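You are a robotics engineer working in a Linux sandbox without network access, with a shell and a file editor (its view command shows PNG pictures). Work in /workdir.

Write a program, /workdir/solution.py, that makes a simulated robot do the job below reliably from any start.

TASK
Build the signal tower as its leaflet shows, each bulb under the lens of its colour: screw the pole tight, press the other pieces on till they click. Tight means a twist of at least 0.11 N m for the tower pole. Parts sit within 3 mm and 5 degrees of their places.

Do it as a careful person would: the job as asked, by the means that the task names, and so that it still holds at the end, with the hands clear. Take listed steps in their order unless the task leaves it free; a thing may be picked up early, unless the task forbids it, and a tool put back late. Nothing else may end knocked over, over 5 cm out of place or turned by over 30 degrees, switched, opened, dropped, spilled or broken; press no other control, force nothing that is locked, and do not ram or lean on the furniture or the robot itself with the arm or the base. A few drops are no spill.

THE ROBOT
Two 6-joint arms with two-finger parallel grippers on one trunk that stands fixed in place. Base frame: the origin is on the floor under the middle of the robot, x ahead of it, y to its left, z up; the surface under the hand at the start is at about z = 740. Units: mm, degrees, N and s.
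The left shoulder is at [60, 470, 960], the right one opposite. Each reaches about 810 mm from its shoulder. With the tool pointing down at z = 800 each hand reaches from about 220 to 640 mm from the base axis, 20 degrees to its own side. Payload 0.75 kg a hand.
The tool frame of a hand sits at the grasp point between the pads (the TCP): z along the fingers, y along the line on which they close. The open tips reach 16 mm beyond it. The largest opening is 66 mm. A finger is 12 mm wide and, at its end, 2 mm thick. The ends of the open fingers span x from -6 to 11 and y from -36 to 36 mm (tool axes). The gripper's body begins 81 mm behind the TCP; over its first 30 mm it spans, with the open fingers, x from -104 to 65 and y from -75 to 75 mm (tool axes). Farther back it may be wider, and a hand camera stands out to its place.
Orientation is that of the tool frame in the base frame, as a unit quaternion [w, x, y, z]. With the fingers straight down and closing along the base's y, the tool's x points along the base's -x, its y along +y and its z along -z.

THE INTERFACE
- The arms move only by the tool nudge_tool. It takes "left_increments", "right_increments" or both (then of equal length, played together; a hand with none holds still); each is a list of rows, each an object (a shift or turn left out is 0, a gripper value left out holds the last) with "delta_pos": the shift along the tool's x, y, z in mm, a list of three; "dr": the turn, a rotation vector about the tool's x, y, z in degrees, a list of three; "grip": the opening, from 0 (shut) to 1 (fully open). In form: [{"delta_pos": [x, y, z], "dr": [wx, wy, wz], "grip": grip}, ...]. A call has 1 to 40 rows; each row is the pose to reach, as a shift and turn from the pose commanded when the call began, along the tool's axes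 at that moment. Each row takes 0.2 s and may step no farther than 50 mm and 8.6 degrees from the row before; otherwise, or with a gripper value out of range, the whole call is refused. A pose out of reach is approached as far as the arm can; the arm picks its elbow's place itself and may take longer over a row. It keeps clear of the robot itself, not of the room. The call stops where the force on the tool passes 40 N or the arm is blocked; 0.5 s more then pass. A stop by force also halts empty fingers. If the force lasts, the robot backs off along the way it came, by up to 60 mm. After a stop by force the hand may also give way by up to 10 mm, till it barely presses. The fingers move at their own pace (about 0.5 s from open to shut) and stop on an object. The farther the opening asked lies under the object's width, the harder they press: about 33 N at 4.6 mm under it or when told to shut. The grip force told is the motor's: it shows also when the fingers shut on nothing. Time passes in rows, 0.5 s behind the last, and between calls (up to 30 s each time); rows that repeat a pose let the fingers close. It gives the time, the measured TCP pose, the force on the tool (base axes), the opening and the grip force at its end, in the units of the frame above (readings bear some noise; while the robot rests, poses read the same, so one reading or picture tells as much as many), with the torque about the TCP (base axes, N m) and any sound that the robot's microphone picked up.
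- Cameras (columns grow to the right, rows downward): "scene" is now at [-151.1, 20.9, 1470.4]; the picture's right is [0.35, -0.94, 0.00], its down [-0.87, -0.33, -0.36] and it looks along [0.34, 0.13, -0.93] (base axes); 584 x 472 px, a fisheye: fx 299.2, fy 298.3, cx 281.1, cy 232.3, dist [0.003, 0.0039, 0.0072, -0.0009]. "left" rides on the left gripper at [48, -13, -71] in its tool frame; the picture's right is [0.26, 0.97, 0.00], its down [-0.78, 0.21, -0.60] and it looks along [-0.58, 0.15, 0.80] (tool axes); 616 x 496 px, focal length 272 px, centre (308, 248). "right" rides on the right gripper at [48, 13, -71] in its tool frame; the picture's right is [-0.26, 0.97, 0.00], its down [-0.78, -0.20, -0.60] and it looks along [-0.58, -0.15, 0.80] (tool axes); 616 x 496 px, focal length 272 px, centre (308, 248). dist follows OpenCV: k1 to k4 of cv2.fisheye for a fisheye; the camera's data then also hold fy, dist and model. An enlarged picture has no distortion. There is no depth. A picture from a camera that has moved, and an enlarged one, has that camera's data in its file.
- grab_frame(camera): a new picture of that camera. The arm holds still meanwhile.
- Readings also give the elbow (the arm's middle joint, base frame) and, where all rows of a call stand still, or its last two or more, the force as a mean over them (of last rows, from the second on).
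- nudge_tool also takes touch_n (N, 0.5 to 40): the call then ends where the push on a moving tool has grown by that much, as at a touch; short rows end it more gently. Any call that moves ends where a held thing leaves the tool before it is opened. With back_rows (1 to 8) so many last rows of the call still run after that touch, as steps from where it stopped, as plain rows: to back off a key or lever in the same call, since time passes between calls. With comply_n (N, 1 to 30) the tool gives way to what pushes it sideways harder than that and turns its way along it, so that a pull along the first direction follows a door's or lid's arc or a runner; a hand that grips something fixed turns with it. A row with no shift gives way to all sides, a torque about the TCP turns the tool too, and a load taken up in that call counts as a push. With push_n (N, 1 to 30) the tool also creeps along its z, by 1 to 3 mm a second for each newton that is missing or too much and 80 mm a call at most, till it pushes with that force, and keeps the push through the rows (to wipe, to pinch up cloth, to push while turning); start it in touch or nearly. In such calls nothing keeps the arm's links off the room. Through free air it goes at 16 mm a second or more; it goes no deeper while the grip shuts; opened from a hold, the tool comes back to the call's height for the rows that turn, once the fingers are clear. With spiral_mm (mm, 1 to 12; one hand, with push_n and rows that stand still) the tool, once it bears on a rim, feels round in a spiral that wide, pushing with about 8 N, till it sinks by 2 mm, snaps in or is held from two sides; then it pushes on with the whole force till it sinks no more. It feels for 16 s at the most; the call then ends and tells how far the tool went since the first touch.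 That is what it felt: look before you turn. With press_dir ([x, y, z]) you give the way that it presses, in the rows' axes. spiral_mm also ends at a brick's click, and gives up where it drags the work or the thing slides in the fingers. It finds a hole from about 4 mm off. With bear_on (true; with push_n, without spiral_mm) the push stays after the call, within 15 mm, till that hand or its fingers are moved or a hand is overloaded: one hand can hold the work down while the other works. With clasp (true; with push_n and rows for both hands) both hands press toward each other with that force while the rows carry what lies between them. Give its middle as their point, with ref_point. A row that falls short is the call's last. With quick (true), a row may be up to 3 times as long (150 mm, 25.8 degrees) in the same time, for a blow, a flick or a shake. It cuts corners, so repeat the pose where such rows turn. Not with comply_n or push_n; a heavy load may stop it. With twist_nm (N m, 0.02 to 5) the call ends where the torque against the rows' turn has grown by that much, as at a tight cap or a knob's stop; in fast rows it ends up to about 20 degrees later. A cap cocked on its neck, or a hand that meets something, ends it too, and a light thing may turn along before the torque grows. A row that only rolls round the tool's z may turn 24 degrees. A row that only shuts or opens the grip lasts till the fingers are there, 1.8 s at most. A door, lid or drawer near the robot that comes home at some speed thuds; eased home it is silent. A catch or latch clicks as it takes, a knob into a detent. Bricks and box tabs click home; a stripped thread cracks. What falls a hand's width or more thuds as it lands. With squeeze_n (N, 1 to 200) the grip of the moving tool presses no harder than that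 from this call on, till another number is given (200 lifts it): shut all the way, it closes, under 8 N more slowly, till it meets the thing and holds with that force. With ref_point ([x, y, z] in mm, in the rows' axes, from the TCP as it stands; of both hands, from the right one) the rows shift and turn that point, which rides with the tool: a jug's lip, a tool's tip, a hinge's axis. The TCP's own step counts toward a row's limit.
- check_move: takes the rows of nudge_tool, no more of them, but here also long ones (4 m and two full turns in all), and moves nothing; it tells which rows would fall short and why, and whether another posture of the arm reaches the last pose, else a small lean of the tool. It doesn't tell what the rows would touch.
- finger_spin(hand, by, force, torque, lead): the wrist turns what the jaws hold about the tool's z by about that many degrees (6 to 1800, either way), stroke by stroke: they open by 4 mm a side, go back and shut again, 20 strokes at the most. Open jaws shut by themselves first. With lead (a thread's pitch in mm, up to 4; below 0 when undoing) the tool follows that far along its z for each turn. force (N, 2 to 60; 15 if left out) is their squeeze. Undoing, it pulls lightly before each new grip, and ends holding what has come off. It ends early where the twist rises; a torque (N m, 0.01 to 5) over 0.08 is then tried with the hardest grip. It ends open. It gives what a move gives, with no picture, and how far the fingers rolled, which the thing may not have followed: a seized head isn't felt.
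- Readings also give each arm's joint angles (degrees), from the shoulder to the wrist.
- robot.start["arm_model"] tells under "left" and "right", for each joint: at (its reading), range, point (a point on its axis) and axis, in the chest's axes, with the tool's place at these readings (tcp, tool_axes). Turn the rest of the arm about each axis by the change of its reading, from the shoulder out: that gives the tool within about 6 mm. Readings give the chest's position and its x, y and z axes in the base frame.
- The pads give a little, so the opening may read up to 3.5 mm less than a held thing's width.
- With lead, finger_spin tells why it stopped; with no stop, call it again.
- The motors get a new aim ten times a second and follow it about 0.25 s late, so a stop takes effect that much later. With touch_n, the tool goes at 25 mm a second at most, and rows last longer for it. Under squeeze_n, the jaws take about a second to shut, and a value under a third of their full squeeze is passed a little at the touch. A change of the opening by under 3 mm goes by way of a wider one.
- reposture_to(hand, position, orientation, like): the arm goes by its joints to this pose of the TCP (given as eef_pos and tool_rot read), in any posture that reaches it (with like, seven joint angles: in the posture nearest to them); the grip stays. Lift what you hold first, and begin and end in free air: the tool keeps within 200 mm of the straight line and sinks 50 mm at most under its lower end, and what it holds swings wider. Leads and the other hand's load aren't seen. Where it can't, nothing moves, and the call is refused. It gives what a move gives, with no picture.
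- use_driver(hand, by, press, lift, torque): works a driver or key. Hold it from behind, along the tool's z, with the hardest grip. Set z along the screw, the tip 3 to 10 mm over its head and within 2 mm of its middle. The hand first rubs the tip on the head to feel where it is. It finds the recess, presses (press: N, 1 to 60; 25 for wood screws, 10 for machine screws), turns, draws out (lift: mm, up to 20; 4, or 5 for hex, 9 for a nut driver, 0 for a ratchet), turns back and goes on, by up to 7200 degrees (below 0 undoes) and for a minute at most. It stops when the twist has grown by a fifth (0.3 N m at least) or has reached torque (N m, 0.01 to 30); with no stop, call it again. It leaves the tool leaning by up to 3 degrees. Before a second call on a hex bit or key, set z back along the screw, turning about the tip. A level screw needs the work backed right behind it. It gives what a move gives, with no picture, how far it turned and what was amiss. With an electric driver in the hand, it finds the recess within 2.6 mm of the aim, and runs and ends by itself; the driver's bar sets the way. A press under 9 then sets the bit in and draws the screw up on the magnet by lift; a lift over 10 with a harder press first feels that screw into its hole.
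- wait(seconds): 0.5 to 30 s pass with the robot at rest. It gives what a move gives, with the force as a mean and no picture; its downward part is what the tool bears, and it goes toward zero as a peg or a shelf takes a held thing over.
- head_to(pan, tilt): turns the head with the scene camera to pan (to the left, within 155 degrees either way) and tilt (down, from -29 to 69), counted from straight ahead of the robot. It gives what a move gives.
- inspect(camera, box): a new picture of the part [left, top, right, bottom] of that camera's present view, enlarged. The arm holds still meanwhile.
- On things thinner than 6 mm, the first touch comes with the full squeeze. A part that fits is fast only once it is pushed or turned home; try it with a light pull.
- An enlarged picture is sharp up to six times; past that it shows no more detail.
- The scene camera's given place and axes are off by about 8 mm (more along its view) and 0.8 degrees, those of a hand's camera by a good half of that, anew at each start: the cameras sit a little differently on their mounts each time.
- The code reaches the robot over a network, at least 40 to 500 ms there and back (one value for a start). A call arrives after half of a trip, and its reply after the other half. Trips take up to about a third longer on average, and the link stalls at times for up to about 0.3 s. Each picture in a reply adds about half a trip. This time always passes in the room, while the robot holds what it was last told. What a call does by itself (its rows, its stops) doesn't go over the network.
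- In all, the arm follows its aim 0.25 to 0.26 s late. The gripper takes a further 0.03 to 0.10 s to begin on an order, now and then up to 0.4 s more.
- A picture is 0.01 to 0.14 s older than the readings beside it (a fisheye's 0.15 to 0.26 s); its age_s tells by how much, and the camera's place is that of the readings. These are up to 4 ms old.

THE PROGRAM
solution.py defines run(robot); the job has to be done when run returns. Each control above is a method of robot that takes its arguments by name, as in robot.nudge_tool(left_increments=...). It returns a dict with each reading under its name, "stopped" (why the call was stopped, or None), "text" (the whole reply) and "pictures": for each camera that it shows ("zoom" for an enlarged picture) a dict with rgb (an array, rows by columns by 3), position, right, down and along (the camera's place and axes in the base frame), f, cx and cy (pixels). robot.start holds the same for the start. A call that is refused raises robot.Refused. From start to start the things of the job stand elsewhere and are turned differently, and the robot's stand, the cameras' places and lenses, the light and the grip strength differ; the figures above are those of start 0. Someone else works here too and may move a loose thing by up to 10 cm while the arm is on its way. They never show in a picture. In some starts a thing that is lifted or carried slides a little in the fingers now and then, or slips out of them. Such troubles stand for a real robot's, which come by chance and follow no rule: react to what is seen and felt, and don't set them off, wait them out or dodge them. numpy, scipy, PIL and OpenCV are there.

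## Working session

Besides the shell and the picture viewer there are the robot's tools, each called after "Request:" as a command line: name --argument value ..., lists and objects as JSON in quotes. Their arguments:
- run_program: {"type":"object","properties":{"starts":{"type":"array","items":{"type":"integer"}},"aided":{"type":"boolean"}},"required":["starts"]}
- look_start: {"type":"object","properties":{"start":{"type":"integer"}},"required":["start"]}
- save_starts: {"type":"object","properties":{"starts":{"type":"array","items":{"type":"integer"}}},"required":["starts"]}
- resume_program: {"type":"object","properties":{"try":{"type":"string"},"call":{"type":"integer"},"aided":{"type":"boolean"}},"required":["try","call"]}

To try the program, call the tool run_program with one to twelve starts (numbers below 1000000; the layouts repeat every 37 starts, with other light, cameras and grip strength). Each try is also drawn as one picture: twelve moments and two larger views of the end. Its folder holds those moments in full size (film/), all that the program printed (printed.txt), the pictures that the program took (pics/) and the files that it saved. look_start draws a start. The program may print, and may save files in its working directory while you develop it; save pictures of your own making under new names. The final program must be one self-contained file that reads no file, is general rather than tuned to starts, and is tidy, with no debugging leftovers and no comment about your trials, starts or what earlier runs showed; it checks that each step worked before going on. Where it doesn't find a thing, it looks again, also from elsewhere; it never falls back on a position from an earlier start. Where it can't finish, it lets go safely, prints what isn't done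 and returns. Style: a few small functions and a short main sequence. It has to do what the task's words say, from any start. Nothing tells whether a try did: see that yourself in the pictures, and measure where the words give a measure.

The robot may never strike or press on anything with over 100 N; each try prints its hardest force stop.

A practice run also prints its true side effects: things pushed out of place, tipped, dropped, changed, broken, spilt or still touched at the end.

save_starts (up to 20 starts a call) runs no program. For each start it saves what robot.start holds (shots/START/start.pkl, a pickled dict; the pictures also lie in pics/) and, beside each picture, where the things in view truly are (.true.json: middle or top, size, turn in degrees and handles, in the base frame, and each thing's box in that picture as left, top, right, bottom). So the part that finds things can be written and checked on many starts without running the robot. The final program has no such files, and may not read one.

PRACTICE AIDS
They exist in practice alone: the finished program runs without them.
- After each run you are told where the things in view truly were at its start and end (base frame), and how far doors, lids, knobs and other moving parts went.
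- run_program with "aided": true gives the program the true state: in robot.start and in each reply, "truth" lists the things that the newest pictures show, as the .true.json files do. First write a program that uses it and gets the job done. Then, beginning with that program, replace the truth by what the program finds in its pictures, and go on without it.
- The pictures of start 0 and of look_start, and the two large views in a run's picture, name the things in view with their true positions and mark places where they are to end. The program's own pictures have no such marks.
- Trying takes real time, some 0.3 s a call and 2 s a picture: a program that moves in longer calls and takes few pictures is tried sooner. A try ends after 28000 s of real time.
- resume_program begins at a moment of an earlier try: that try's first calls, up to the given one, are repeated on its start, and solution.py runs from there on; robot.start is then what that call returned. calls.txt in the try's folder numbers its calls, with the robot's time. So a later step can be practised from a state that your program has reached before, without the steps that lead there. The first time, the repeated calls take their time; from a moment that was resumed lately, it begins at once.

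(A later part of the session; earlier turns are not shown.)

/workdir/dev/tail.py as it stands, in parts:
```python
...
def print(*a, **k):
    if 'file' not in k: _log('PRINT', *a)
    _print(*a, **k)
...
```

Request:
run_program --starts '[10,11,12,13,14,15,16,17,18,19,20,21]' --aided true

```text
start 10: the program ran to its end; ended at 997 s after 526 calls; force stops 0; side effects: none; picture: runs/029_start10/film.png
truly, at the start (base frame, mm): foot collar middle [462.0, 236.0, 747.0], turned -128.0 degrees; tower pole middle [395.0, -172.0, 772.0], turned 29.0 degrees; terminal housing middle [364.0, 152.0, 765.0], turned 37.0 degrees; green bulb middle [487.0, -147.0, 754.0], turned 179.0 degrees; green lens middle [595.0, 251.0, 767.0], turned 109.0 degrees; amber bulb middle [393.0, -234.0, 754.0], turned -148.0 degrees; amber lens middle [568.0, -154.0, 767.0], turned 172.0 degrees; red bulb middle [586.0, -76.0, 754.0], turned 178.0 degrees; red lens middle [383.0, -32.0, 767.0], turned -152.0 degrees; tower buzzer middle [301.0, -39.0, 756.0], turned -107.0 degrees; top cover middle [495.0, 99.0, 748.0], turned 134.0 degrees; tower foot middle [480.0, -25.0, 758.0], turned -90.0 degrees
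truly, at the end (base frame, mm): foot collar middle [384.0, 14.0, 761.0], turned -171.0 degrees; tower pole middle [386.0, 13.0, 796.0], turned -42.0 degrees; terminal housing middle [386.0, 13.0, 840.0], turned 29.0 degrees; green lens middle [386.0, 13.0, 878.0], turned 77.0 degrees; amber lens middle [386.0, 13.0, 918.0], turned -162.0 degrees; red lens middle [386.0, 13.0, 958.0], turned 172.0 degrees; tower buzzer middle [386.0, 13.0, 987.0], turned -142.0 degrees; top cover middle [386.0, 13.0, 1005.0], turned 120.0 degrees
The signal tower is built.

start 11: the program ran to its end; ended at 1215 s after 535 calls; force stops 0; side effects: none; picture: runs/029_start11/film.png
truly, at the start (base frame, mm): foot collar middle [322.0, 64.0, 747.0], turned 58.0 degrees; tower pole middle [324.0, -312.0, 772.0], turned -102.0 degrees; terminal housing middle [473.0, 106.0, 765.0], turned 157.0 degrees; green bulb middle [382.0, -237.0, 754.0], turned -70.0 degrees; green lens middle [610.0, 156.0, 767.0], turned -133.0 degrees; amber bulb middle [385.0, -105.0, 754.0], turned 36.0 degrees; amber lens middle [574.0, -236.0, 767.0], turned -29.0 degrees; red bulb middle [358.0, -48.0, 754.0], turned -4.0 degrees; red lens middle [315.0, -223.0, 767.0], turned -167.0 degrees; tower buzzer middle [571.0, 25.0, 756.0], turned -173.0 degrees; top cover middle [598.0, -125.0, 748.0], turned 161.0 degrees; tower foot middle [480.0, -125.0, 758.0], turned -90.0 degrees
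truly, at the end (base frame, mm): foot collar middle [411.0, 38.0, 761.0], turned 54.0 degrees; tower pole middle [410.0, 37.0, 796.0], turned -102.0 degrees; terminal housing middle [410.0, 37.0, 840.0], turned -122.0 degrees; green bulb middle [410.0, 37.0, 870.0], turned -162.0 degrees; green lens middle [410.0, 37.0, 878.0], turned -153.0 degrees; amber bulb middle [410.0, 37.0, 910.0], turned 26.0 degrees; amber lens middle [410.0, 37.0, 918.0], turned 0.0 degrees; red bulb middle [410.0, 37.0, 950.0], turned 39.0 degrees; red lens middle [410.0, 37.0, 958.0], turned 174.0 degrees; tower buzzer middle [410.0, 37.0, 987.0], turned -167.0 degrees; top cover middle [410.0, 37.0, 1005.0], turned -177.0 degrees
The signal tower is built.

start 12: the program ran to its end; ended at 1109 s after 600 calls; force stops 0; side effects: none; picture: runs/029_start12/film.png
truly, at the start (base frame, mm): foot collar middle [299.0, 47.0, 747.0], turned 56.0 degrees; tower pole middle [695.0, -135.0, 772.0], turned 170.0 degrees; terminal housing middle [450.0, -66.0, 765.0], turned -90.0 degrees; green bulb middle [514.0, -126.0, 754.0], turned -53.0 degrees; green lens middle [325.0, 173.0, 767.0], turned 8.0 degrees; amber bulb middle [389.0, -41.0, 754.0], turned 112.0 degrees; amber lens middle [572.0, -147.0, 767.0], turned -174.0 degrees; red bulb middle [329.0, 290.0, 754.0], turned -46.0 degrees; red lens middle [287.0, -168.0, 767.0], turned -144.0 degrees; tower buzzer middle [384.0, 83.0, 756.0], turned 174.0 degrees; top cover middle [493.0, 258.0, 748.0], turned 138.0 degrees; tower foot middle [480.0, 75.0, 758.0], turned -90.0 degrees; signal tower leaflet middle [654.0, 121.0, 873.0], turned -91.0 degrees
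truly, at the end (base frame, mm): foot collar middle [323.0, -51.0, 761.0], turned 39.0 degrees; tower pole middle [324.0, -52.0, 796.0], turned 148.0 degrees; terminal housing middle [324.0, -52.0, 840.0], turned -105.0 degrees; green bulb middle [324.0, -52.0, 870.0], turned -4.0 degrees; green lens middle [324.0, -52.0, 878.0], turned -10.0 degrees; amber bulb middle [324.0, -52.0, 910.0], turned 177.0 degrees; amber lens middle [324.0, -52.0, 918.0], turned -143.0 degrees; red bulb middle [324.0, -52.0, 950.0], turned -78.0 degrees; red lens middle [324.0, -52.0, 958.0], turned -111.0 degrees; tower buzzer middle [324.0, -52.0, 987.0], turned 145.0 degrees; top cover middle [324.0, -52.0, 1005.0], turned 100.0 degrees; hose coupling middle [580.0, 615.0, 752.0], turned -90.0 degrees
The signal tower is built.

start 13: the program ran to its end; ended at 1380 s after 641 calls; force stops 0; side effects: none; picture: runs/029_start13/film.png
truly, at the start (base frame, mm): foot collar middle [413.0, -33.0, 747.0], turned -80.0 degrees; tower pole middle [444.0, 95.0, 772.0], turned 65.0 degrees; terminal housing middle [479.0, 216.0, 765.0], turned 133.0 degrees; green bulb middle [655.0, -84.0, 754.0], turned -61.0 degrees; green lens middle [525.0, 317.0, 767.0], turned 68.0 degrees; amber bulb middle [401.0, 40.0, 754.0], turned 33.0 degrees; amber lens middle [498.0, -167.0, 767.0], turned -38.0 degrees; red lens middle [388.0, -147.0, 767.0], turned -81.0 degrees; tower buzzer middle [546.0, -84.0, 756.0], turned 164.0 degrees; top cover middle [570.0, 205.0, 748.0], turned 151.0 degrees; tower foot middle [530.0, 25.0, 758.0], turned -90.0 degrees
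truly, at the end (base frame, mm): foot collar middle [379.0, -8.0, 761.0], turned -93.0 degrees; tower pole middle [380.0, -8.0, 796.0], turned 86.0 degrees; terminal housing middle [380.0, -8.0, 840.0], turned 110.0 degrees; green lens middle [380.0, -8.0, 878.0], turned 30.0 degrees; amber bulb middle [380.0, -8.0, 910.0], turned -92.0 degrees; amber lens middle [380.0, -8.0, 918.0], turned -19.0 degrees; red lens middle [380.0, -8.0, 958.0], turned -71.0 degrees; tower buzzer middle [380.0, -8.0, 987.0], turned 180.0 degrees; top cover middle [380.0, -8.0, 1005.0], turned 123.0 degrees
Trouble: the green bulb is not where it was.
The signal tower is built.

start 14: the program ran to its end; ended at 956 s after 485 calls; force stops 0; side effects: none; picture: runs/029_start14/film.png
truly, at the start (base frame, mm): foot collar middle [349.0, 21.0, 747.0], turned 171.0 degrees; tower pole middle [313.0, -328.0, 772.0], turned 158.0 degrees; terminal housing middle [404.0, -291.0, 765.0], turned 84.0 degrees; green bulb middle [622.0, -307.0, 754.0], turned -49.0 degrees; green lens middle [356.0, 114.0, 767.0], turned -56.0 degrees; amber bulb middle [512.0, 136.0, 754.0], turned 143.0 degrees; amber lens middle [355.0, -206.0, 767.0], turned 11.0 degrees; red bulb middle [519.0, 20.0, 754.0], turned 110.0 degrees; red lens middle [343.0, -104.0, 767.0], turned -169.0 degrees; tower buzzer middle [543.0, -201.0, 756.0], turned -161.0 degrees; top cover middle [438.0, 256.0, 748.0], turned -162.0 degrees; tower foot middle [480.0, -75.0, 758.0], turned -90.0 degrees; signal tower leaflet middle [733.0, -60.0, 873.0], turned -95.0 degrees
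truly, at the end (base frame, mm): foot collar middle [367.0, 10.0, 761.0], turned 161.0 degrees; tower pole middle [367.0, 10.0, 796.0], turned 177.0 degrees; terminal housing middle [367.0, 10.0, 840.0], turned 82.0 degrees; green lens middle [367.0, 10.0, 878.0], turned -77.0 degrees; amber bulb middle [367.0, 10.0, 910.0], turned 123.0 degrees; amber lens middle [367.0, 10.0, 918.0], turned 25.0 degrees; red bulb middle [367.0, 10.0, 950.0], turned 117.0 degrees; red lens middle [367.0, 10.0, 958.0], turned -132.0 degrees; tower buzzer middle [367.0, 10.0, 987.0], turned -146.0 degrees; top cover middle [367.0, 10.0, 1005.0], turned 172.0 degrees
The signal tower is built.

start 15: the program ran to its end; ended at 1314 s after 600 calls; force stops 0; side effects: none; picture: runs/029_start15/film.png
truly, at the start (base frame, mm): foot collar middle [426.0, 89.0, 747.0], turned 103.0 degrees; tower pole middle [541.0, 111.0, 772.0], turned -104.0 degrees; terminal housing middle [446.0, 205.0, 765.0], turned 100.0 degrees; green bulb middle [348.0, -156.0, 754.0], turned 17.0 degrees; green lens middle [582.0, 243.0, 767.0], turned -119.0 degrees; amber bulb middle [413.0, 352.0, 754.0], turned 46.0 degrees; amber lens middle [626.0, -209.0, 767.0], turned 111.0 degrees; red bulb middle [615.0, -8.0, 754.0], turned 143.0 degrees; red lens middle [438.0, -287.0, 767.0], turned -139.0 degrees; tower buzzer middle [469.0, -164.0, 756.0], turned 42.0 degrees; top cover middle [607.0, 123.0, 748.0], turned -165.0 degrees; tower foot middle [530.0, -25.0, 758.0], turned -90.0 degrees
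truly, at the end (base frame, mm): foot collar middle [373.0, -26.0, 761.0], turned 82.0 degrees; tower pole middle [375.0, -26.0, 796.0], turned -134.0 degrees; terminal housing middle [375.0, -26.0, 840.0], turned 34.0 degrees; green lens middle [375.0, -26.0, 878.0], turned -160.0 degrees; amber bulb middle [375.0, -26.0, 910.0], turned 9.0 degrees; amber lens middle [375.0, -26.0, 918.0], turned 155.0 degrees; red lens middle [375.0, -26.0, 958.0], turned -112.0 degrees; tower buzzer middle [375.0, -26.0, 987.0], turned 64.0 degrees; top cover middle [375.0, -26.0, 1005.0], turned 127.0 degrees
Trouble: the cover is not where it was.
The signal tower is built.

start 16: the program ran to its end; ended at 1084 s after 543 calls; force stops 0; side effects: none; picture: runs/029_start16/film.png
truly, at the start (base frame, mm): foot collar middle [502.0, 182.0, 747.0], turned 2.0 degrees; tower pole middle [603.0, 152.0, 772.0], turned -113.0 degrees; terminal housing middle [421.0, 7.0, 765.0], turned 72.0 degrees; green lens middle [390.0, 307.0, 767.0], turned 157.0 degrees; amber bulb middle [359.0, 108.0, 754.0], turned 0.0 degrees; amber lens middle [408.0, -98.0, 767.0], turned -63.0 degrees; red bulb middle [505.0, 254.0, 754.0], turned -153.0 degrees; red lens middle [503.0, -115.0, 767.0], turned 43.0 degrees; tower buzzer middle [354.0, 182.0, 756.0], turned -106.0 degrees; top cover middle [498.0, 340.0, 748.0], turned 67.0 degrees; tower foot middle [530.0, 25.0, 758.0], turned -90.0 degrees
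truly, at the end (base frame, mm): foot collar middle [373.0, -2.0, 761.0], turned -20.0 degrees; tower pole middle [375.0, -1.0, 796.0], turned -147.0 degrees; terminal housing middle [375.0, -1.0, 840.0], turned 77.0 degrees; green lens middle [375.0, -1.0, 878.0], turned 128.0 degrees; amber bulb middle [375.0, -1.0, 910.0], turned 24.0 degrees; amber lens middle [375.0, -1.0, 918.0], turned -68.0 degrees; red bulb middle [375.0, -1.0, 950.0], turned -167.0 degrees; red lens middle [375.0, -1.0, 958.0], turned 60.0 degrees; tower buzzer middle [375.0, -1.0, 987.0], turned -119.0 degrees; top cover middle [375.0, -1.0, 1005.0], turned 26.0 degrees
The signal tower is built.

start 17: the program ran to its end; ended at 897 s after 493 calls; force stops 0; side effects: none; picture: runs/029_start17/film.png
truly, at the start (base frame, mm): foot collar middle [435.0, 379.0, 747.0], turned 119.0 degrees; tower pole middle [423.0, -84.0, 772.0], turned 158.0 degrees; terminal housing middle [497.0, -130.0, 765.0], turned 161.0 degrees; green bulb middle [388.0, 87.0, 754.0], turned -51.0 degrees; green lens middle [460.0, 218.0, 767.0], turned -114.0 degrees; amber bulb middle [296.0, 234.0, 754.0], turned 108.0 degrees; amber lens middle [412.0, -170.0, 767.0], turned -130.0 degrees; red bulb middle [555.0, 266.0, 754.0], turned -13.0 degrees; red lens middle [571.0, -111.0, 767.0], turned -176.0 degrees; tower buzzer middle [503.0, 133.0, 756.0], turned 9.0 degrees; top cover middle [594.0, 23.0, 748.0], turned -168.0 degrees; tower foot middle [480.0, 25.0, 758.0], turned -90.0 degrees; signal tower leaflet middle [774.0, -22.0, 873.0], turned -100.0 degrees
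truly, at the end (base frame, mm): foot collar middle [325.0, -23.0, 761.0], turned 57.0 degrees; tower pole middle [325.0, -24.0, 796.0], turned 82.0 degrees; terminal housing middle [325.0, -24.0, 840.0], turned -175.0 degrees; green bulb middle [325.0, -24.0, 870.0], turned -48.0 degrees; green lens middle [325.0, -24.0, 878.0], turned -141.0 degrees; amber bulb middle [325.0, -24.0, 910.0], turned 62.0 degrees; amber lens middle [325.0, -24.0, 918.0], turned -110.0 degrees; red bulb middle [325.0, -24.0, 950.0], turned -57.0 degrees; red lens middle [325.0, -24.0, 958.0], turned -151.0 degrees; tower buzzer middle [325.0, -24.0, 987.0], turned -16.0 degrees; top cover middle [325.0, -24.0, 1005.0], turned 170.0 degrees; hose coupling middle [580.0, 565.0, 752.0], turned -90.0 degrees
The signal tower is built.

start 18: the program ran to its end; ended at 1087 s after 523 calls; force stops 0; side effects: none; picture: runs/029_start18/film.png
truly, at the start (base frame, mm): foot collar middle [471.0, 228.0, 747.0], turned -24.0 degrees; tower pole middle [435.0, -35.0, 772.0], turned -165.0 degrees; terminal housing middle [580.0, -112.0, 765.0], turned -115.0 degrees; green bulb middle [457.0, -258.0, 754.0], turned 63.0 degrees; green lens middle [467.0, 68.0, 767.0], turned -52.0 degrees; amber bulb middle [380.0, -58.0, 754.0], turned -34.0 degrees; amber lens middle [427.0, -365.0, 767.0], turned 107.0 degrees; red bulb middle [324.0, -208.0, 754.0], turned 102.0 degrees; red lens middle [577.0, -282.0, 767.0], turned -130.0 degrees; tower buzzer middle [324.0, -56.0, 756.0], turned 178.0 degrees; top cover middle [553.0, 65.0, 748.0], turned 54.0 degrees; tower foot middle [480.0, -125.0, 758.0], turned -90.0 degrees
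truly, at the end (base frame, mm): foot collar middle [347.0, 68.0, 761.0], turned -56.0 degrees; tower pole middle [347.0, 66.0, 796.0], turned 170.0 degrees; terminal housing middle [347.0, 66.0, 840.0], turned -85.0 degrees; green lens middle [347.0, 66.0, 878.0], turned 16.0 degrees; amber bulb middle [347.0, 66.0, 910.0], turned 24.0 degrees; amber lens middle [347.0, 66.0, 918.0], turned 156.0 degrees; red lens middle [347.0, 66.0, 958.0], turned -86.0 degrees; tower buzzer middle [347.0, 66.0, 987.0], turned -175.0 degrees; top cover middle [347.0, 66.0, 1005.0], turned 40.0 degrees
The signal tower is built.

start 19: the program ran to its end; ended at 935 s after 521 calls; force stops 0; side effects: none; picture: runs/029_start19/film.png
truly, at the start (base frame, mm): foot collar middle [545.0, 247.0, 747.0], turned 121.0 degrees; tower pole middle [601.0, -295.0, 772.0], turned -76.0 degrees; terminal housing middle [451.0, 30.0, 765.0], turned -80.0 degrees; green bulb middle [416.0, -157.0, 754.0], turned 119.0 degrees; green lens middle [356.0, 225.0, 767.0], turned -85.0 degrees; amber bulb middle [326.0, 129.0, 754.0], turned -149.0 degrees; amber lens middle [347.0, -75.0, 767.0], turned 153.0 degrees; red bulb middle [586.0, -117.0, 754.0], turned -51.0 degrees; red lens middle [350.0, -301.0, 767.0], turned 2.0 degrees; tower buzzer middle [559.0, -204.0, 756.0], turned 98.0 degrees; top cover middle [579.0, -15.0, 748.0], turned -83.0 degrees; tower foot middle [480.0, -75.0, 758.0], turned -90.0 degrees; signal tower leaflet middle [752.0, -64.0, 873.0], turned -89.0 degrees
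truly, at the end (base frame, mm): foot collar middle [325.0, -18.0, 761.0], turned 78.0 degrees; tower pole middle [325.0, -16.0, 796.0], turned -27.0 degrees; terminal housing middle [325.0, -16.0, 840.0], turned -93.0 degrees; green lens middle [325.0, -16.0, 878.0], turned -107.0 degrees; amber bulb middle [325.0, -16.0, 910.0], turned -159.0 degrees; amber lens middle [325.0, -16.0, 918.0], turned 159.0 degrees; red lens middle [325.0, -16.0, 958.0], turned 15.0 degrees; tower buzzer middle [325.0, -16.0, 987.0], turned 129.0 degrees; top cover middle [325.0, -16.0, 1005.0], turned -65.0 degrees; hose coupling middle [580.0, 465.0, 752.0], turned -90.0 degrees
The signal tower is built.

start 20: the program ran to its end; ended at 1030 s after 513 calls; force stops 0; side effects: none; picture: runs/029_start20/film.png
truly, at the start (base frame, mm): foot collar middle [501.0, 173.0, 747.0], turned -70.0 degrees; tower pole middle [474.0, -411.0, 772.0], turned -37.0 degrees; terminal housing middle [313.0, -257.0, 765.0], turned -40.0 degrees; green bulb middle [361.0, -188.0, 754.0], turned -161.0 degrees; green lens middle [559.0, 8.0, 767.0], turned 129.0 degrees; amber bulb middle [381.0, -44.0, 754.0], turned -52.0 degrees; amber lens middle [410.0, -258.0, 767.0], turned 70.0 degrees; red bulb middle [362.0, 110.0, 754.0], turned -142.0 degrees; red lens middle [653.0, -113.0, 767.0], turned 131.0 degrees; tower buzzer middle [582.0, -317.0, 756.0], turned -119.0 degrees; top cover middle [420.0, -119.0, 748.0], turned 148.0 degrees; tower foot middle [530.0, -175.0, 758.0], turned -90.0 degrees
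truly, at the end (base frame, mm): foot collar middle [364.0, -9.0, 761.0], turned -105.0 degrees; tower pole middle [364.0, -10.0, 796.0], turned 12.0 degrees; terminal housing middle [364.0, -10.0, 840.0], turned 7.0 degrees; green bulb middle [364.0, -10.0, 870.0], turned -88.0 degrees; green lens middle [364.0, -10.0, 878.0], turned 115.0 degrees; amber bulb middle [364.0, -10.0, 910.0], turned -68.0 degrees; amber lens middle [364.0, -10.0, 918.0], turned 95.0 degrees; red bulb middle [364.0, -10.0, 950.0], turned -153.0 degrees; red lens middle [364.0, -10.0, 958.0], turned 155.0 degrees; tower buzzer middle [364.0, -10.0, 987.0], turned -78.0 degrees; top cover middle [364.0, -10.0, 1005.0], turned 161.0 degrees
The signal tower is built.

start 21: the program ran to its end; ended at 816 s after 461 calls; force stops 0; side effects: none; picture: runs/029_start21/film.png
truly, at the start (base frame, mm): foot collar middle [428.0, -216.0, 747.0], turned -157.0 degrees; tower pole middle [594.0, -268.0, 772.0], turned -21.0 degrees; terminal housing middle [308.0, -78.0, 765.0], turned -10.0 degrees; green bulb middle [569.0, -96.0, 754.0], turned -47.0 degrees; green lens middle [399.0, 256.0, 767.0], turned 97.0 degrees; amber bulb middle [456.0, 71.0, 754.0], turned -66.0 degrees; amber lens middle [597.0, 152.0, 767.0], turned 1.0 degrees; red bulb middle [457.0, 173.0, 754.0], turned 83.0 degrees; red lens middle [496.0, -126.0, 767.0], turned 70.0 degrees; tower buzzer middle [349.0, 4.0, 756.0], turned 3.0 degrees; top cover middle [546.0, 82.0, 748.0], turned -87.0 degrees; tower foot middle [480.0, -25.0, 758.0], turned -90.0 degrees
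truly, at the end (base frame, mm): foot collar middle [322.0, 48.0, 761.0], turned -143.0 degrees; tower pole middle [321.0, 47.0, 796.0], turned 38.0 degrees; terminal housing middle [321.0, 47.0, 840.0], turned 23.0 degrees; green lens middle [321.0, 47.0, 878.0], turned 69.0 degrees; amber bulb middle [321.0, 47.0, 910.0], turned -66.0 degrees; amber lens middle [321.0, 47.0, 918.0], turned -13.0 degrees; red bulb middle [321.0, 47.0, 950.0], turned 59.0 degrees; red lens middle [321.0, 47.0, 958.0], turned 94.0 degrees; tower buzzer middle [321.0, 47.0, 987.0], turned -25.0 degrees; top cover middle [321.0, 47.0, 1005.0], turned -108.0 degrees
The signal tower is built.
```

```bash
cd /workdir; cat > dev/summ.py <<'EOF'
import re,glob,sys
for d in sorted(glob.glob(f'/workdir/runs/{sys.argv[1]}_start*'),key=lambda d:int(d.split('start')[1])):
    L=open(d+'/log.txt').read().splitlines(); cur=''; ev=[]; tw=[]; col=[]; snaps=pops=0; incol=False
    for l in L:
        m=re.search(r' MOUNT +(.*)',l)
        if m: cur=m.group(1).strip(); incol=False
        if 'CENTRE_COLLAR' in l: incol=True
        if 'PRESS_FROM_SIDE' in l: cur='side '+l.split('SIDE')[1].strip(); ev.append(cur)
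        if 'PRESS_FAST' in l and not cur.startswith('side'): ev.append('refast')
        m=re.search(r"heard: ([^']*)",l)
        if m:
            snaps+=m.group(1).count('snap'); pops+=m.group(1).count('pop')
            if m.group(1)!='snap' or cur.startswith('side') or ev[-1:]==['refast']: ev.append('%s<%s>'%(cur if not cur.startswith('side') else '',m.group(1)))
        m=re.search(r'FIRM_UP.*-> (\S+)',l)
        if m: tw.append(m.group(1))
        m=re.search(r'SEAT_MISS \w+ collar.*-> \[([^\]]*)\]',l)
        if m and incol: col.append('%.1f'%sum(float(x)**2 for x in m.group(1).split())**.5)
        if incol and 'PRESS_HOME' in l: col.append('reset')
        if 'PRINT' in l and 'is built' not in l: ev.append('!'+l.split('PRINT')[1][:70])
        if 'passed its limit' in l and '!!' in l: ev.append('FORCE@'+l.split()[0])
        if 'PRESS_HOME' in l and '-> False' in l: ev.append(cur+' retry')
        if 'TURNING' in l: ev.append('turn')
        if 'Error' in l: ev.append(l[:80])
    print(d.split('/')[-1],L[-1].split()[1],'net',snaps-pops,'twist',*tw,'collar',*col,'|',*ev)
EOF
python dev/summ.py 029
```

```text
029_start10 t997 net 9 twist 0.206 collar 3.6 3.6 3.5 3.5 reset 1.8 | green bulb<pop> refast green bulb<snap> amber bulb<pop, snap> side housing <snap>
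029_start11 t1215 net 9 twist 0.166 collar 1.8 1.8 1.8 2.7 reset reset 2.8 2.8 2.8 reset 1.1 | pole retry green lens<snap, pop> refast amber bulb<snap> side housing <snap>
029_start12 t1109 net 9 twist 0.268 collar 3.4 3.4 3.4 3.4 reset 0.9 | housing retry amber bulb<pop> side housing <snap>
029_start13 t1379 net 9 twist 0.138 0.201 collar 2.7 2.8 2.8 2.9 reset 1.6 | ! Trouble: the green bulb is not where it was. green bulb<pop> refast green bulb<snap> green lens<snap, pop> refast amber bulb<snap> side housing <snap>
029_start14 t956 net 9 twist 0.115 0.248 collar 3.1 2.9 2.8 2.8 reset 0.9 | amber bulb<pop> side housing <snap>
029_start15 t1314 net 9 twist 0.168 collar 1.8 2.6 2.8 2.8 reset 2.2 2.2 2.2 reset 0.9 | green bulb<pop> refast green bulb<snap> green lens<snap, pop> refast amber bulb<snap> ! Trouble: the cover is not where it was. side housing <snap>
029_start16 t1084 net 9 twist 0.310 collar 2.2 2.2 3.3 3.4 reset 2.7 1.5 1.5 reset 1.3 | amber lens<snap, pop> refast red bulb<snap> side housing <snap>
029_start17 t897 net 9 twist 0.263 collar 3.0 3.0 3.2 3.2 reset 1.6 | green lens<pop> refast amber bulb<snap> side housing <snap>
029_start18 t1087 net 9 twist 0.239 collar 1.0 1.0 | green lens<snap, pop> refast amber bulb<snap> side housing <snap>
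029_start19 t935 net 9 twist 0.192 collar 2.6 2.7 2.8 2.8 reset 1.6 | green bulb<pop> refast green bulb<snap> green bulb<pop> refast green bulb<snap> green bulb<pop> refast green bulb<snap> green lens<snap, pop> refast amber bulb<snap> side housing <snap>
029_start20 t1030 net 9 twist 0.188 collar 0.8 1.0 | amber bulb<snap, pop> refast amber lens<snap> side housing <snap>
029_start21 t816 net 9 twist 0.210 collar 1.3 1.3 | amber bulb<pop> side housing <snap>
```

View /workdir/runs/029_start13/film.png

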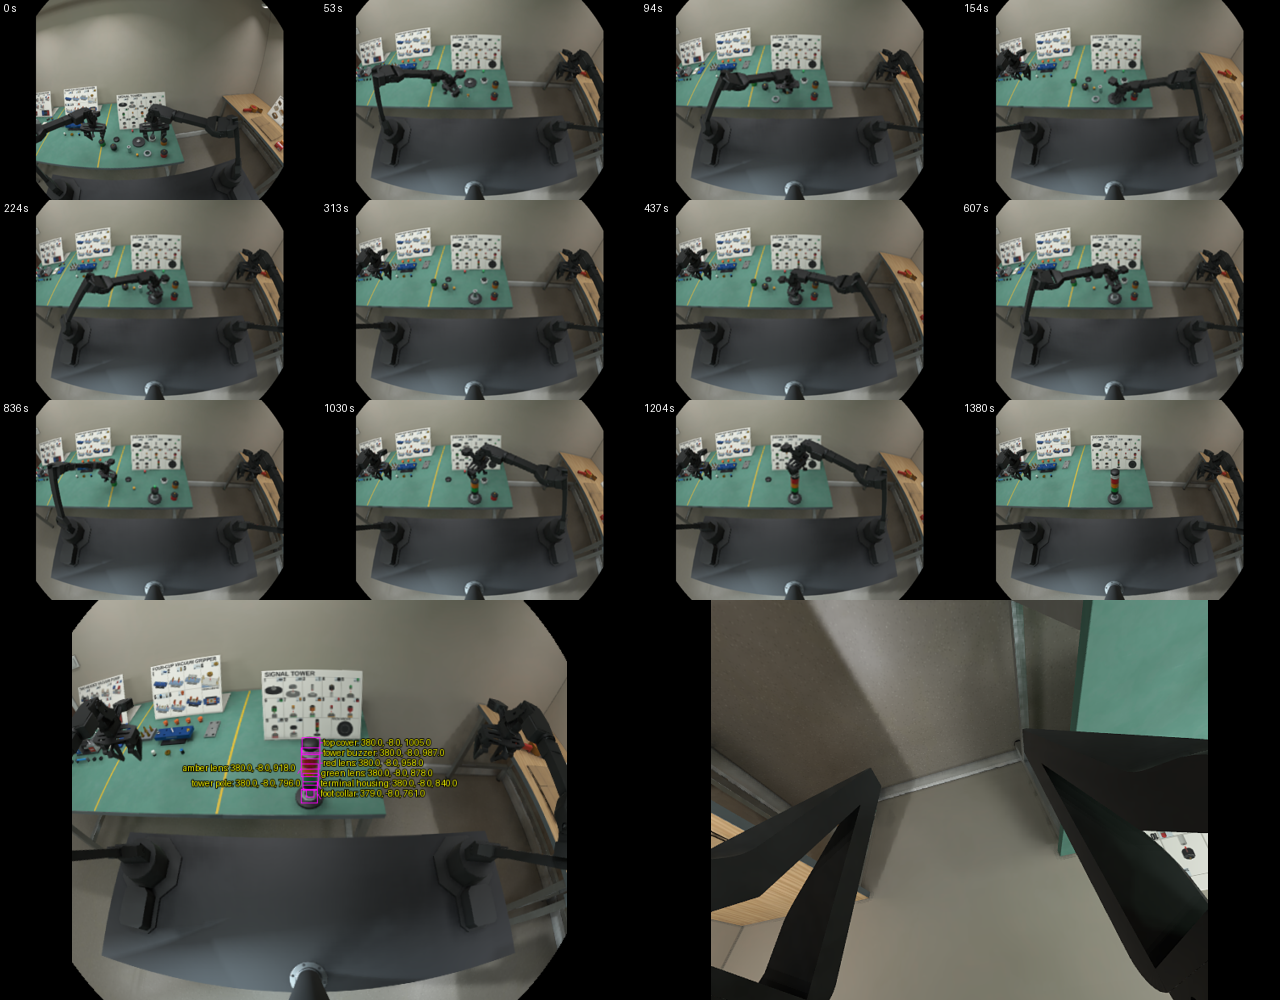

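```bash
cd /workdir; for k in 19 10 13; do echo == $k; awk '/MOUNT  ?green bulb/{f=1} /MOUNT  ?green lens/{f=0} f' runs/029_start$k/log.txt | grep -v "level_by\|fit \|DRIFT" | awk '/PUT_ON/{f=1} f' | cut -d' ' -f1,4- | cut -c1-170 | tail -n +4 | head -32; done
```

```text
== 19
#265    settle r n2 miss [-0.3 -0.3 -0.5] lag [-2.2 -1.5 -9.7]
#267    press r 0N read [325.7 -13.  880.8] held [323.5 -16.4 858.6] F [-1.4 -3.6  3.6] T [-0.17, 0.11, 0.03]
#268    !!   ['heard: snap']
#268    press r 3N read [326.1 -12.5 879.6] held [324.  -15.9 857.4] F [2.9 4.5 9.1] T [-0.15, 0.13, 0.02]
#268 PRESS_HOME right 0 -> True green bulb(326 -17 868 t1) foot(325 -16 740 t0)
#269    !!   ['heard: pop']
#270    grip r 1 w 65.8 gf 0.1 read [325.8 -12.7 878.6]
#270 PRESS_FAST right 12
#271    grip r 0 w 17.3 gf 9.2 read [325.6 -12.4 878.6]
#272    press r 3N read [325.6 -12.5 878.5] held [323.4 -15.8 856.3] F [2.2 3.8 1.6] T [-0.15, 0.06, 0.0]
#273    !!   ['heard: snap']
#273    press r 6N read [325.7 -12.7 878.5] held [323.5 -16.1 856.3] F [6.1 9.7 8.5] T [-0.15, -0.02, 0.02]
#274    !!   ['heard: pop']
#275    grip r 1 w 66.1 gf 0.1 read [325.  -12.7 879. ]
#275 PRESS_FAST right 12
#276    grip r 0 w 17.1 gf 8.4 read [325.7 -13.  879.3]
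#277    !!   ['heard: snap']
#277    press r 3N read [325.6 -12.9 879.2] held [323.4 -16.3 857. ] F [3.6 6.  4. ] T [-0.17, 0.1, 0.02]
#278    !!   ['heard: pop']
#279    grip r 1 w 65.8 gf 0.0 read [325.6 -13.2 879.7]
#279 PRESS_FAST right 12
#280    !!   ['heard: snap']
#280    grip r 0 w 17.0 gf 9.5 read [326.  -12.3 881.2]
#282    grip r 1 w 65.9 gf 0.0 read [325.9 -12.5 881.2]
#283    glide r miss [ 0.9  0.7 -1.3] turn [ 0.1 -0.1 -0. ]
== 10
#270    settle r n2 miss [ 0.2 -0.1  0.5] lag [-2.8 -0.9 -9.2]
#272    settle r n1 miss [-0.1  0.6  0.9] lag [-2.3 -0.3 -8.4]
#275    settle r n2 miss [ 0.3  0.5 -0.1] lag [ -2.4  -0.2 -11. ]
#279    settle r n3 miss [-0.5 -1.2 -1.5] lag [ -2.4  -1.9 -11.5]
#280    !!   ['heard: snap']
#280    press r 0N read [385.   17.1 877.7] held [383.9  14.9 855.6] F [2.4 2.1 3.9] T [-0.25, 0.11, 0.01]
#280 PRESS_HOME right 0 -> True green bulb(384 12 868 t0) foot(386 13 740 t0)
#282    !!   ['heard: pop']
#282    grip r 1 w 65.9 gf 0.1 read [384.9  16.5 877.7]
#282 PRESS_FAST right 12
#283    grip r 0 w 16.9 gf 9.2 read [385.   16.5 877.7]
#284    press r 3N read [384.4  15.7 877.9] held [383.   13.4 855.8] F [-3.9 -6.  -0.1] T [0.28, -0.28, -0.03]
#285    press r 6N read [384.5  15.3 877.6] held [383.1  12.9 855.5] F [-1.1 -0.8  2.8] T [0.18, -0.13, -0.02]
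#286    !!   ['heard: snap']
#286    press r 9N read [384.4  14.4 877.1] held [382.9  12.  855. ] F [-2.  -3.5  3.7] T [0.34, -0.24, 0.0]
#288    grip r 1 w 65.5 gf 0.0 read [384.6  14.7 877.7]
#289    glide r miss [-0.1 -1.  -0.9] turn [ 0.3 -0.2 -0.1]
== 13
#365    !!   ['heard: snap']
#365    press l 0N read [383.5  -5.  878.4] held [381.8  -2.3 856.4] F [ 0.8 -1.4  7.8] T [0.24, 0.07, -0.01]
#365 PRESS_HOME left 1 -> True green bulb(380 -9 867 t2) foot(380 -8 740 t0)
#366    !!   ['heard: pop']
#367    grip l 1 w 65.8 gf 0.0 read [386.6  -6.9 877.7]
#367 PRESS_FAST left 12
#368    grip l 0 w 17.6 gf 9.2 read [386.3  -6.6 875.9]
#369    press l 3N read [386.9  -8.4 875.5] held [385.   -5.5 853.5] F [-11.   12.    4.2] T [-0.17, -0.15, 0.05]
#370    press l 6N read [386.7  -8.1 875.1] held [384.8  -5.2 853.1] F [ 0.7 -2.6 10.1] T [0.18, 0.23, -0.03]
#371    press l 9N read [386.1  -8.  873.6] held [384.2  -5.1 851.6] F [-1.7 -1.1 11. ] T [-0.04, -0.07, 0.0]
#372    !!   ['heard: snap']
#372    press l 12N read [385.5  -7.3 873.5] held [383.5  -4.3 851.6] F [-7.6  6.4 12.3] T [-0.27, -0.17, 0.03]
#374    grip l 1 w 65.8 gf 0.1 read [387.9  -7.5 871.2]
#375    glide l miss [-3.7  0.7  9. ] turn [-0.7 -0.4  0.1]
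```

```bash
cd /workdir; for k in 10 11 12 13 14 15 16 17 18 19 20 21; do echo -n "$k: "; awk '/SCREW_TIGHT/{f=1} /CENTRE_COLLAR/{f=0} f' runs/029_start$k/log.txt | grep "roll [lr] \(10\|8\|270\) \|FIRM_UP" | sed -E 's/.*roll [lr] ([0-9]+) -> (-?[0-9]+) lag (-?[0-9.]+).*T \[[^,]*,[^,]*, ([^]]*)\]/\1:\3(\4)/; s/.*FIRM_UP.*-> ([0-9.]+).*/=\1 |/' | sed 's/^270:/s/; s/^10://; s/^8:/idle/' | xargs; done; grep -h "SEAT_MISS . *pole\|SEAT_MISS [a-z]* pole" runs/029_start1[45]/log.txt | cut -c1-120
```

```text
10: s0.7(0.06) s0.6(0.06) s0.8(0.06) s0.7(0.0) s0.6(-0.01) s0.0(-0.24) 2.6(0.24) 2.6(0.27) 2.4(0.28) idle1.4(0.06) =0.206 |
11: s0.7(0.05) s0.5(0.07) s0.4(0.01) s0.4(0.04) s0.6(0.04) s0.0(-0.11) 1.5(0.21) 1.7(0.24) 1.8(0.24) idle0.9(0.04) =0.166 |
12: s0.5(-0.02) s0.6(0.07) s0.5(0.07) s0.7(0.07) s0.6(0.02) s0.0(-0.13) 2.1(0.28) 1.7(0.16) 2.9(0.46) idle1.4(0.0) =0.268 |
13: s0.5(0.05) s0.7(0.05) s0.5(0.14) s0.6(0.03) s0.5(0.05) s0.0(-0.23) 2.1(0.22) 2.3(0.29) 2.1(0.28) idle1.5(0.03) =0.138 | s0.0(-0.21) 1.8(0.29) 2.5(0.39) 1.8(0.23) idle1.4(0.05) =0.201 |
14: s0.7(0.07) s0.9(0.03) s0.8(0.04) s0.4(0.05) s0.7(0.0) s0.0(-0.19) 2.3(0.17) 2.4(0.23) 2.6(0.26) idle1.9(0.08) =0.115 | s0.0(-0.12) 2.7(0.22) 2.9(0.31) 2.6(0.21) idle1.6(0.04) =0.248 |
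15: s0.4(0.02) s0.5(0.03) s0.4(0.08) s0.7(0.07) s0.4(0.04) s0.0(-0.3) 2.9(0.39) 2.4(0.23) 2.6(0.27) idle2.0(0.03) =0.168 |
16: s0.2(0.04) s0.4(0.01) s0.7(0.05) s0.4(0.03) s0.4(0.04) s0.0(-0.23) 3.4(0.45) 2.9(0.25) 2.8(0.39) idle1.7(0.0) =0.310 |
17: s0.6(0.09) s0.4(0.02) s0.3(0.08) s0.7(0.08) s0.7(0.02) s0.0(-0.15) 1.9(0.28) 1.7(0.24) 2.1(0.36) idle0.6(-0.03) =0.263 |
18: s0.8(0.08) s0.9(0.02) s0.7(0.09) s0.5(0.01) s0.7(0.04) s0.0(-0.12) 1.7(0.26) 1.6(0.21) 1.9(0.26) idle0.6(0.02) =0.239 |
19: s0.7(0.07) s0.9(0.1) s0.6(0.04) s0.5(0.02) s0.6(0.01) s0.0(-0.16) 2.2(0.21) 1.9(0.22) 2.3(0.33) idle1.2(0.0) =0.192 |
20: s0.2(-0.02) s0.6(0.04) s0.4(0.04) s0.7(0.06) s0.6(0.04) s0.0(-0.18) 2.2(0.24) 2.0(0.21) 2.4(0.34) idle1.3(0.05) =0.188 |
21: s1.0(0.05) s0.6(0.11) s0.7(0.0) s0.7(0.02) s0.9(0.06) s0.0(-0.21) 2.7(0.44) 2.2(0.27) 2.8(0.4) idle1.6(0.06) =0.210 |
#119 t250 c51 SEAT_MISS left pole 3.500 -> [0.1 0.3 7.7] pole(367 0 771 t0) foot(367 0 740 t0)
#121 t254 c52 SEAT_MISS left pole 7.694 -> [-0.   0.4  7.4] pole(367 0 771 t0) foot(367 0 740 t0)
#124 t260 c53 SEAT_MISS left pole 7.359 -> [-0.2  0.6  7. ] pole(367 0 771 t0) foot(367 0 740 t0)
#183 t379 c55 SEAT_MISS left pole -> [ 0.4 -0.4  0.4] pole(363 6 764 t0) foot(363 6 740 t0)
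#120 t262 c64 SEAT_MISS right pole 3.500 -> [-1.1 -1.4  5.1] pole(375 -23 771 t0) foot(375 -23 740 t0)
#122 t265 c65 SEAT_MISS right pole 5.135 -> [ 0.1 -0.   6.2] pole(375 -23 771 t0) foot(375 -23 740 t0)
#125 t272 c66 SEAT_MISS right pole 6.201 -> [0.4 0.3 6.6] pole(375 -23 771 t0) foot(375 -23 740 t0)
#170 t375 c68 SEAT_MISS right pole -> [0.6 0.4 0.1] pole(371 -29 764 t0) foot(371 -29 740 t0)
```

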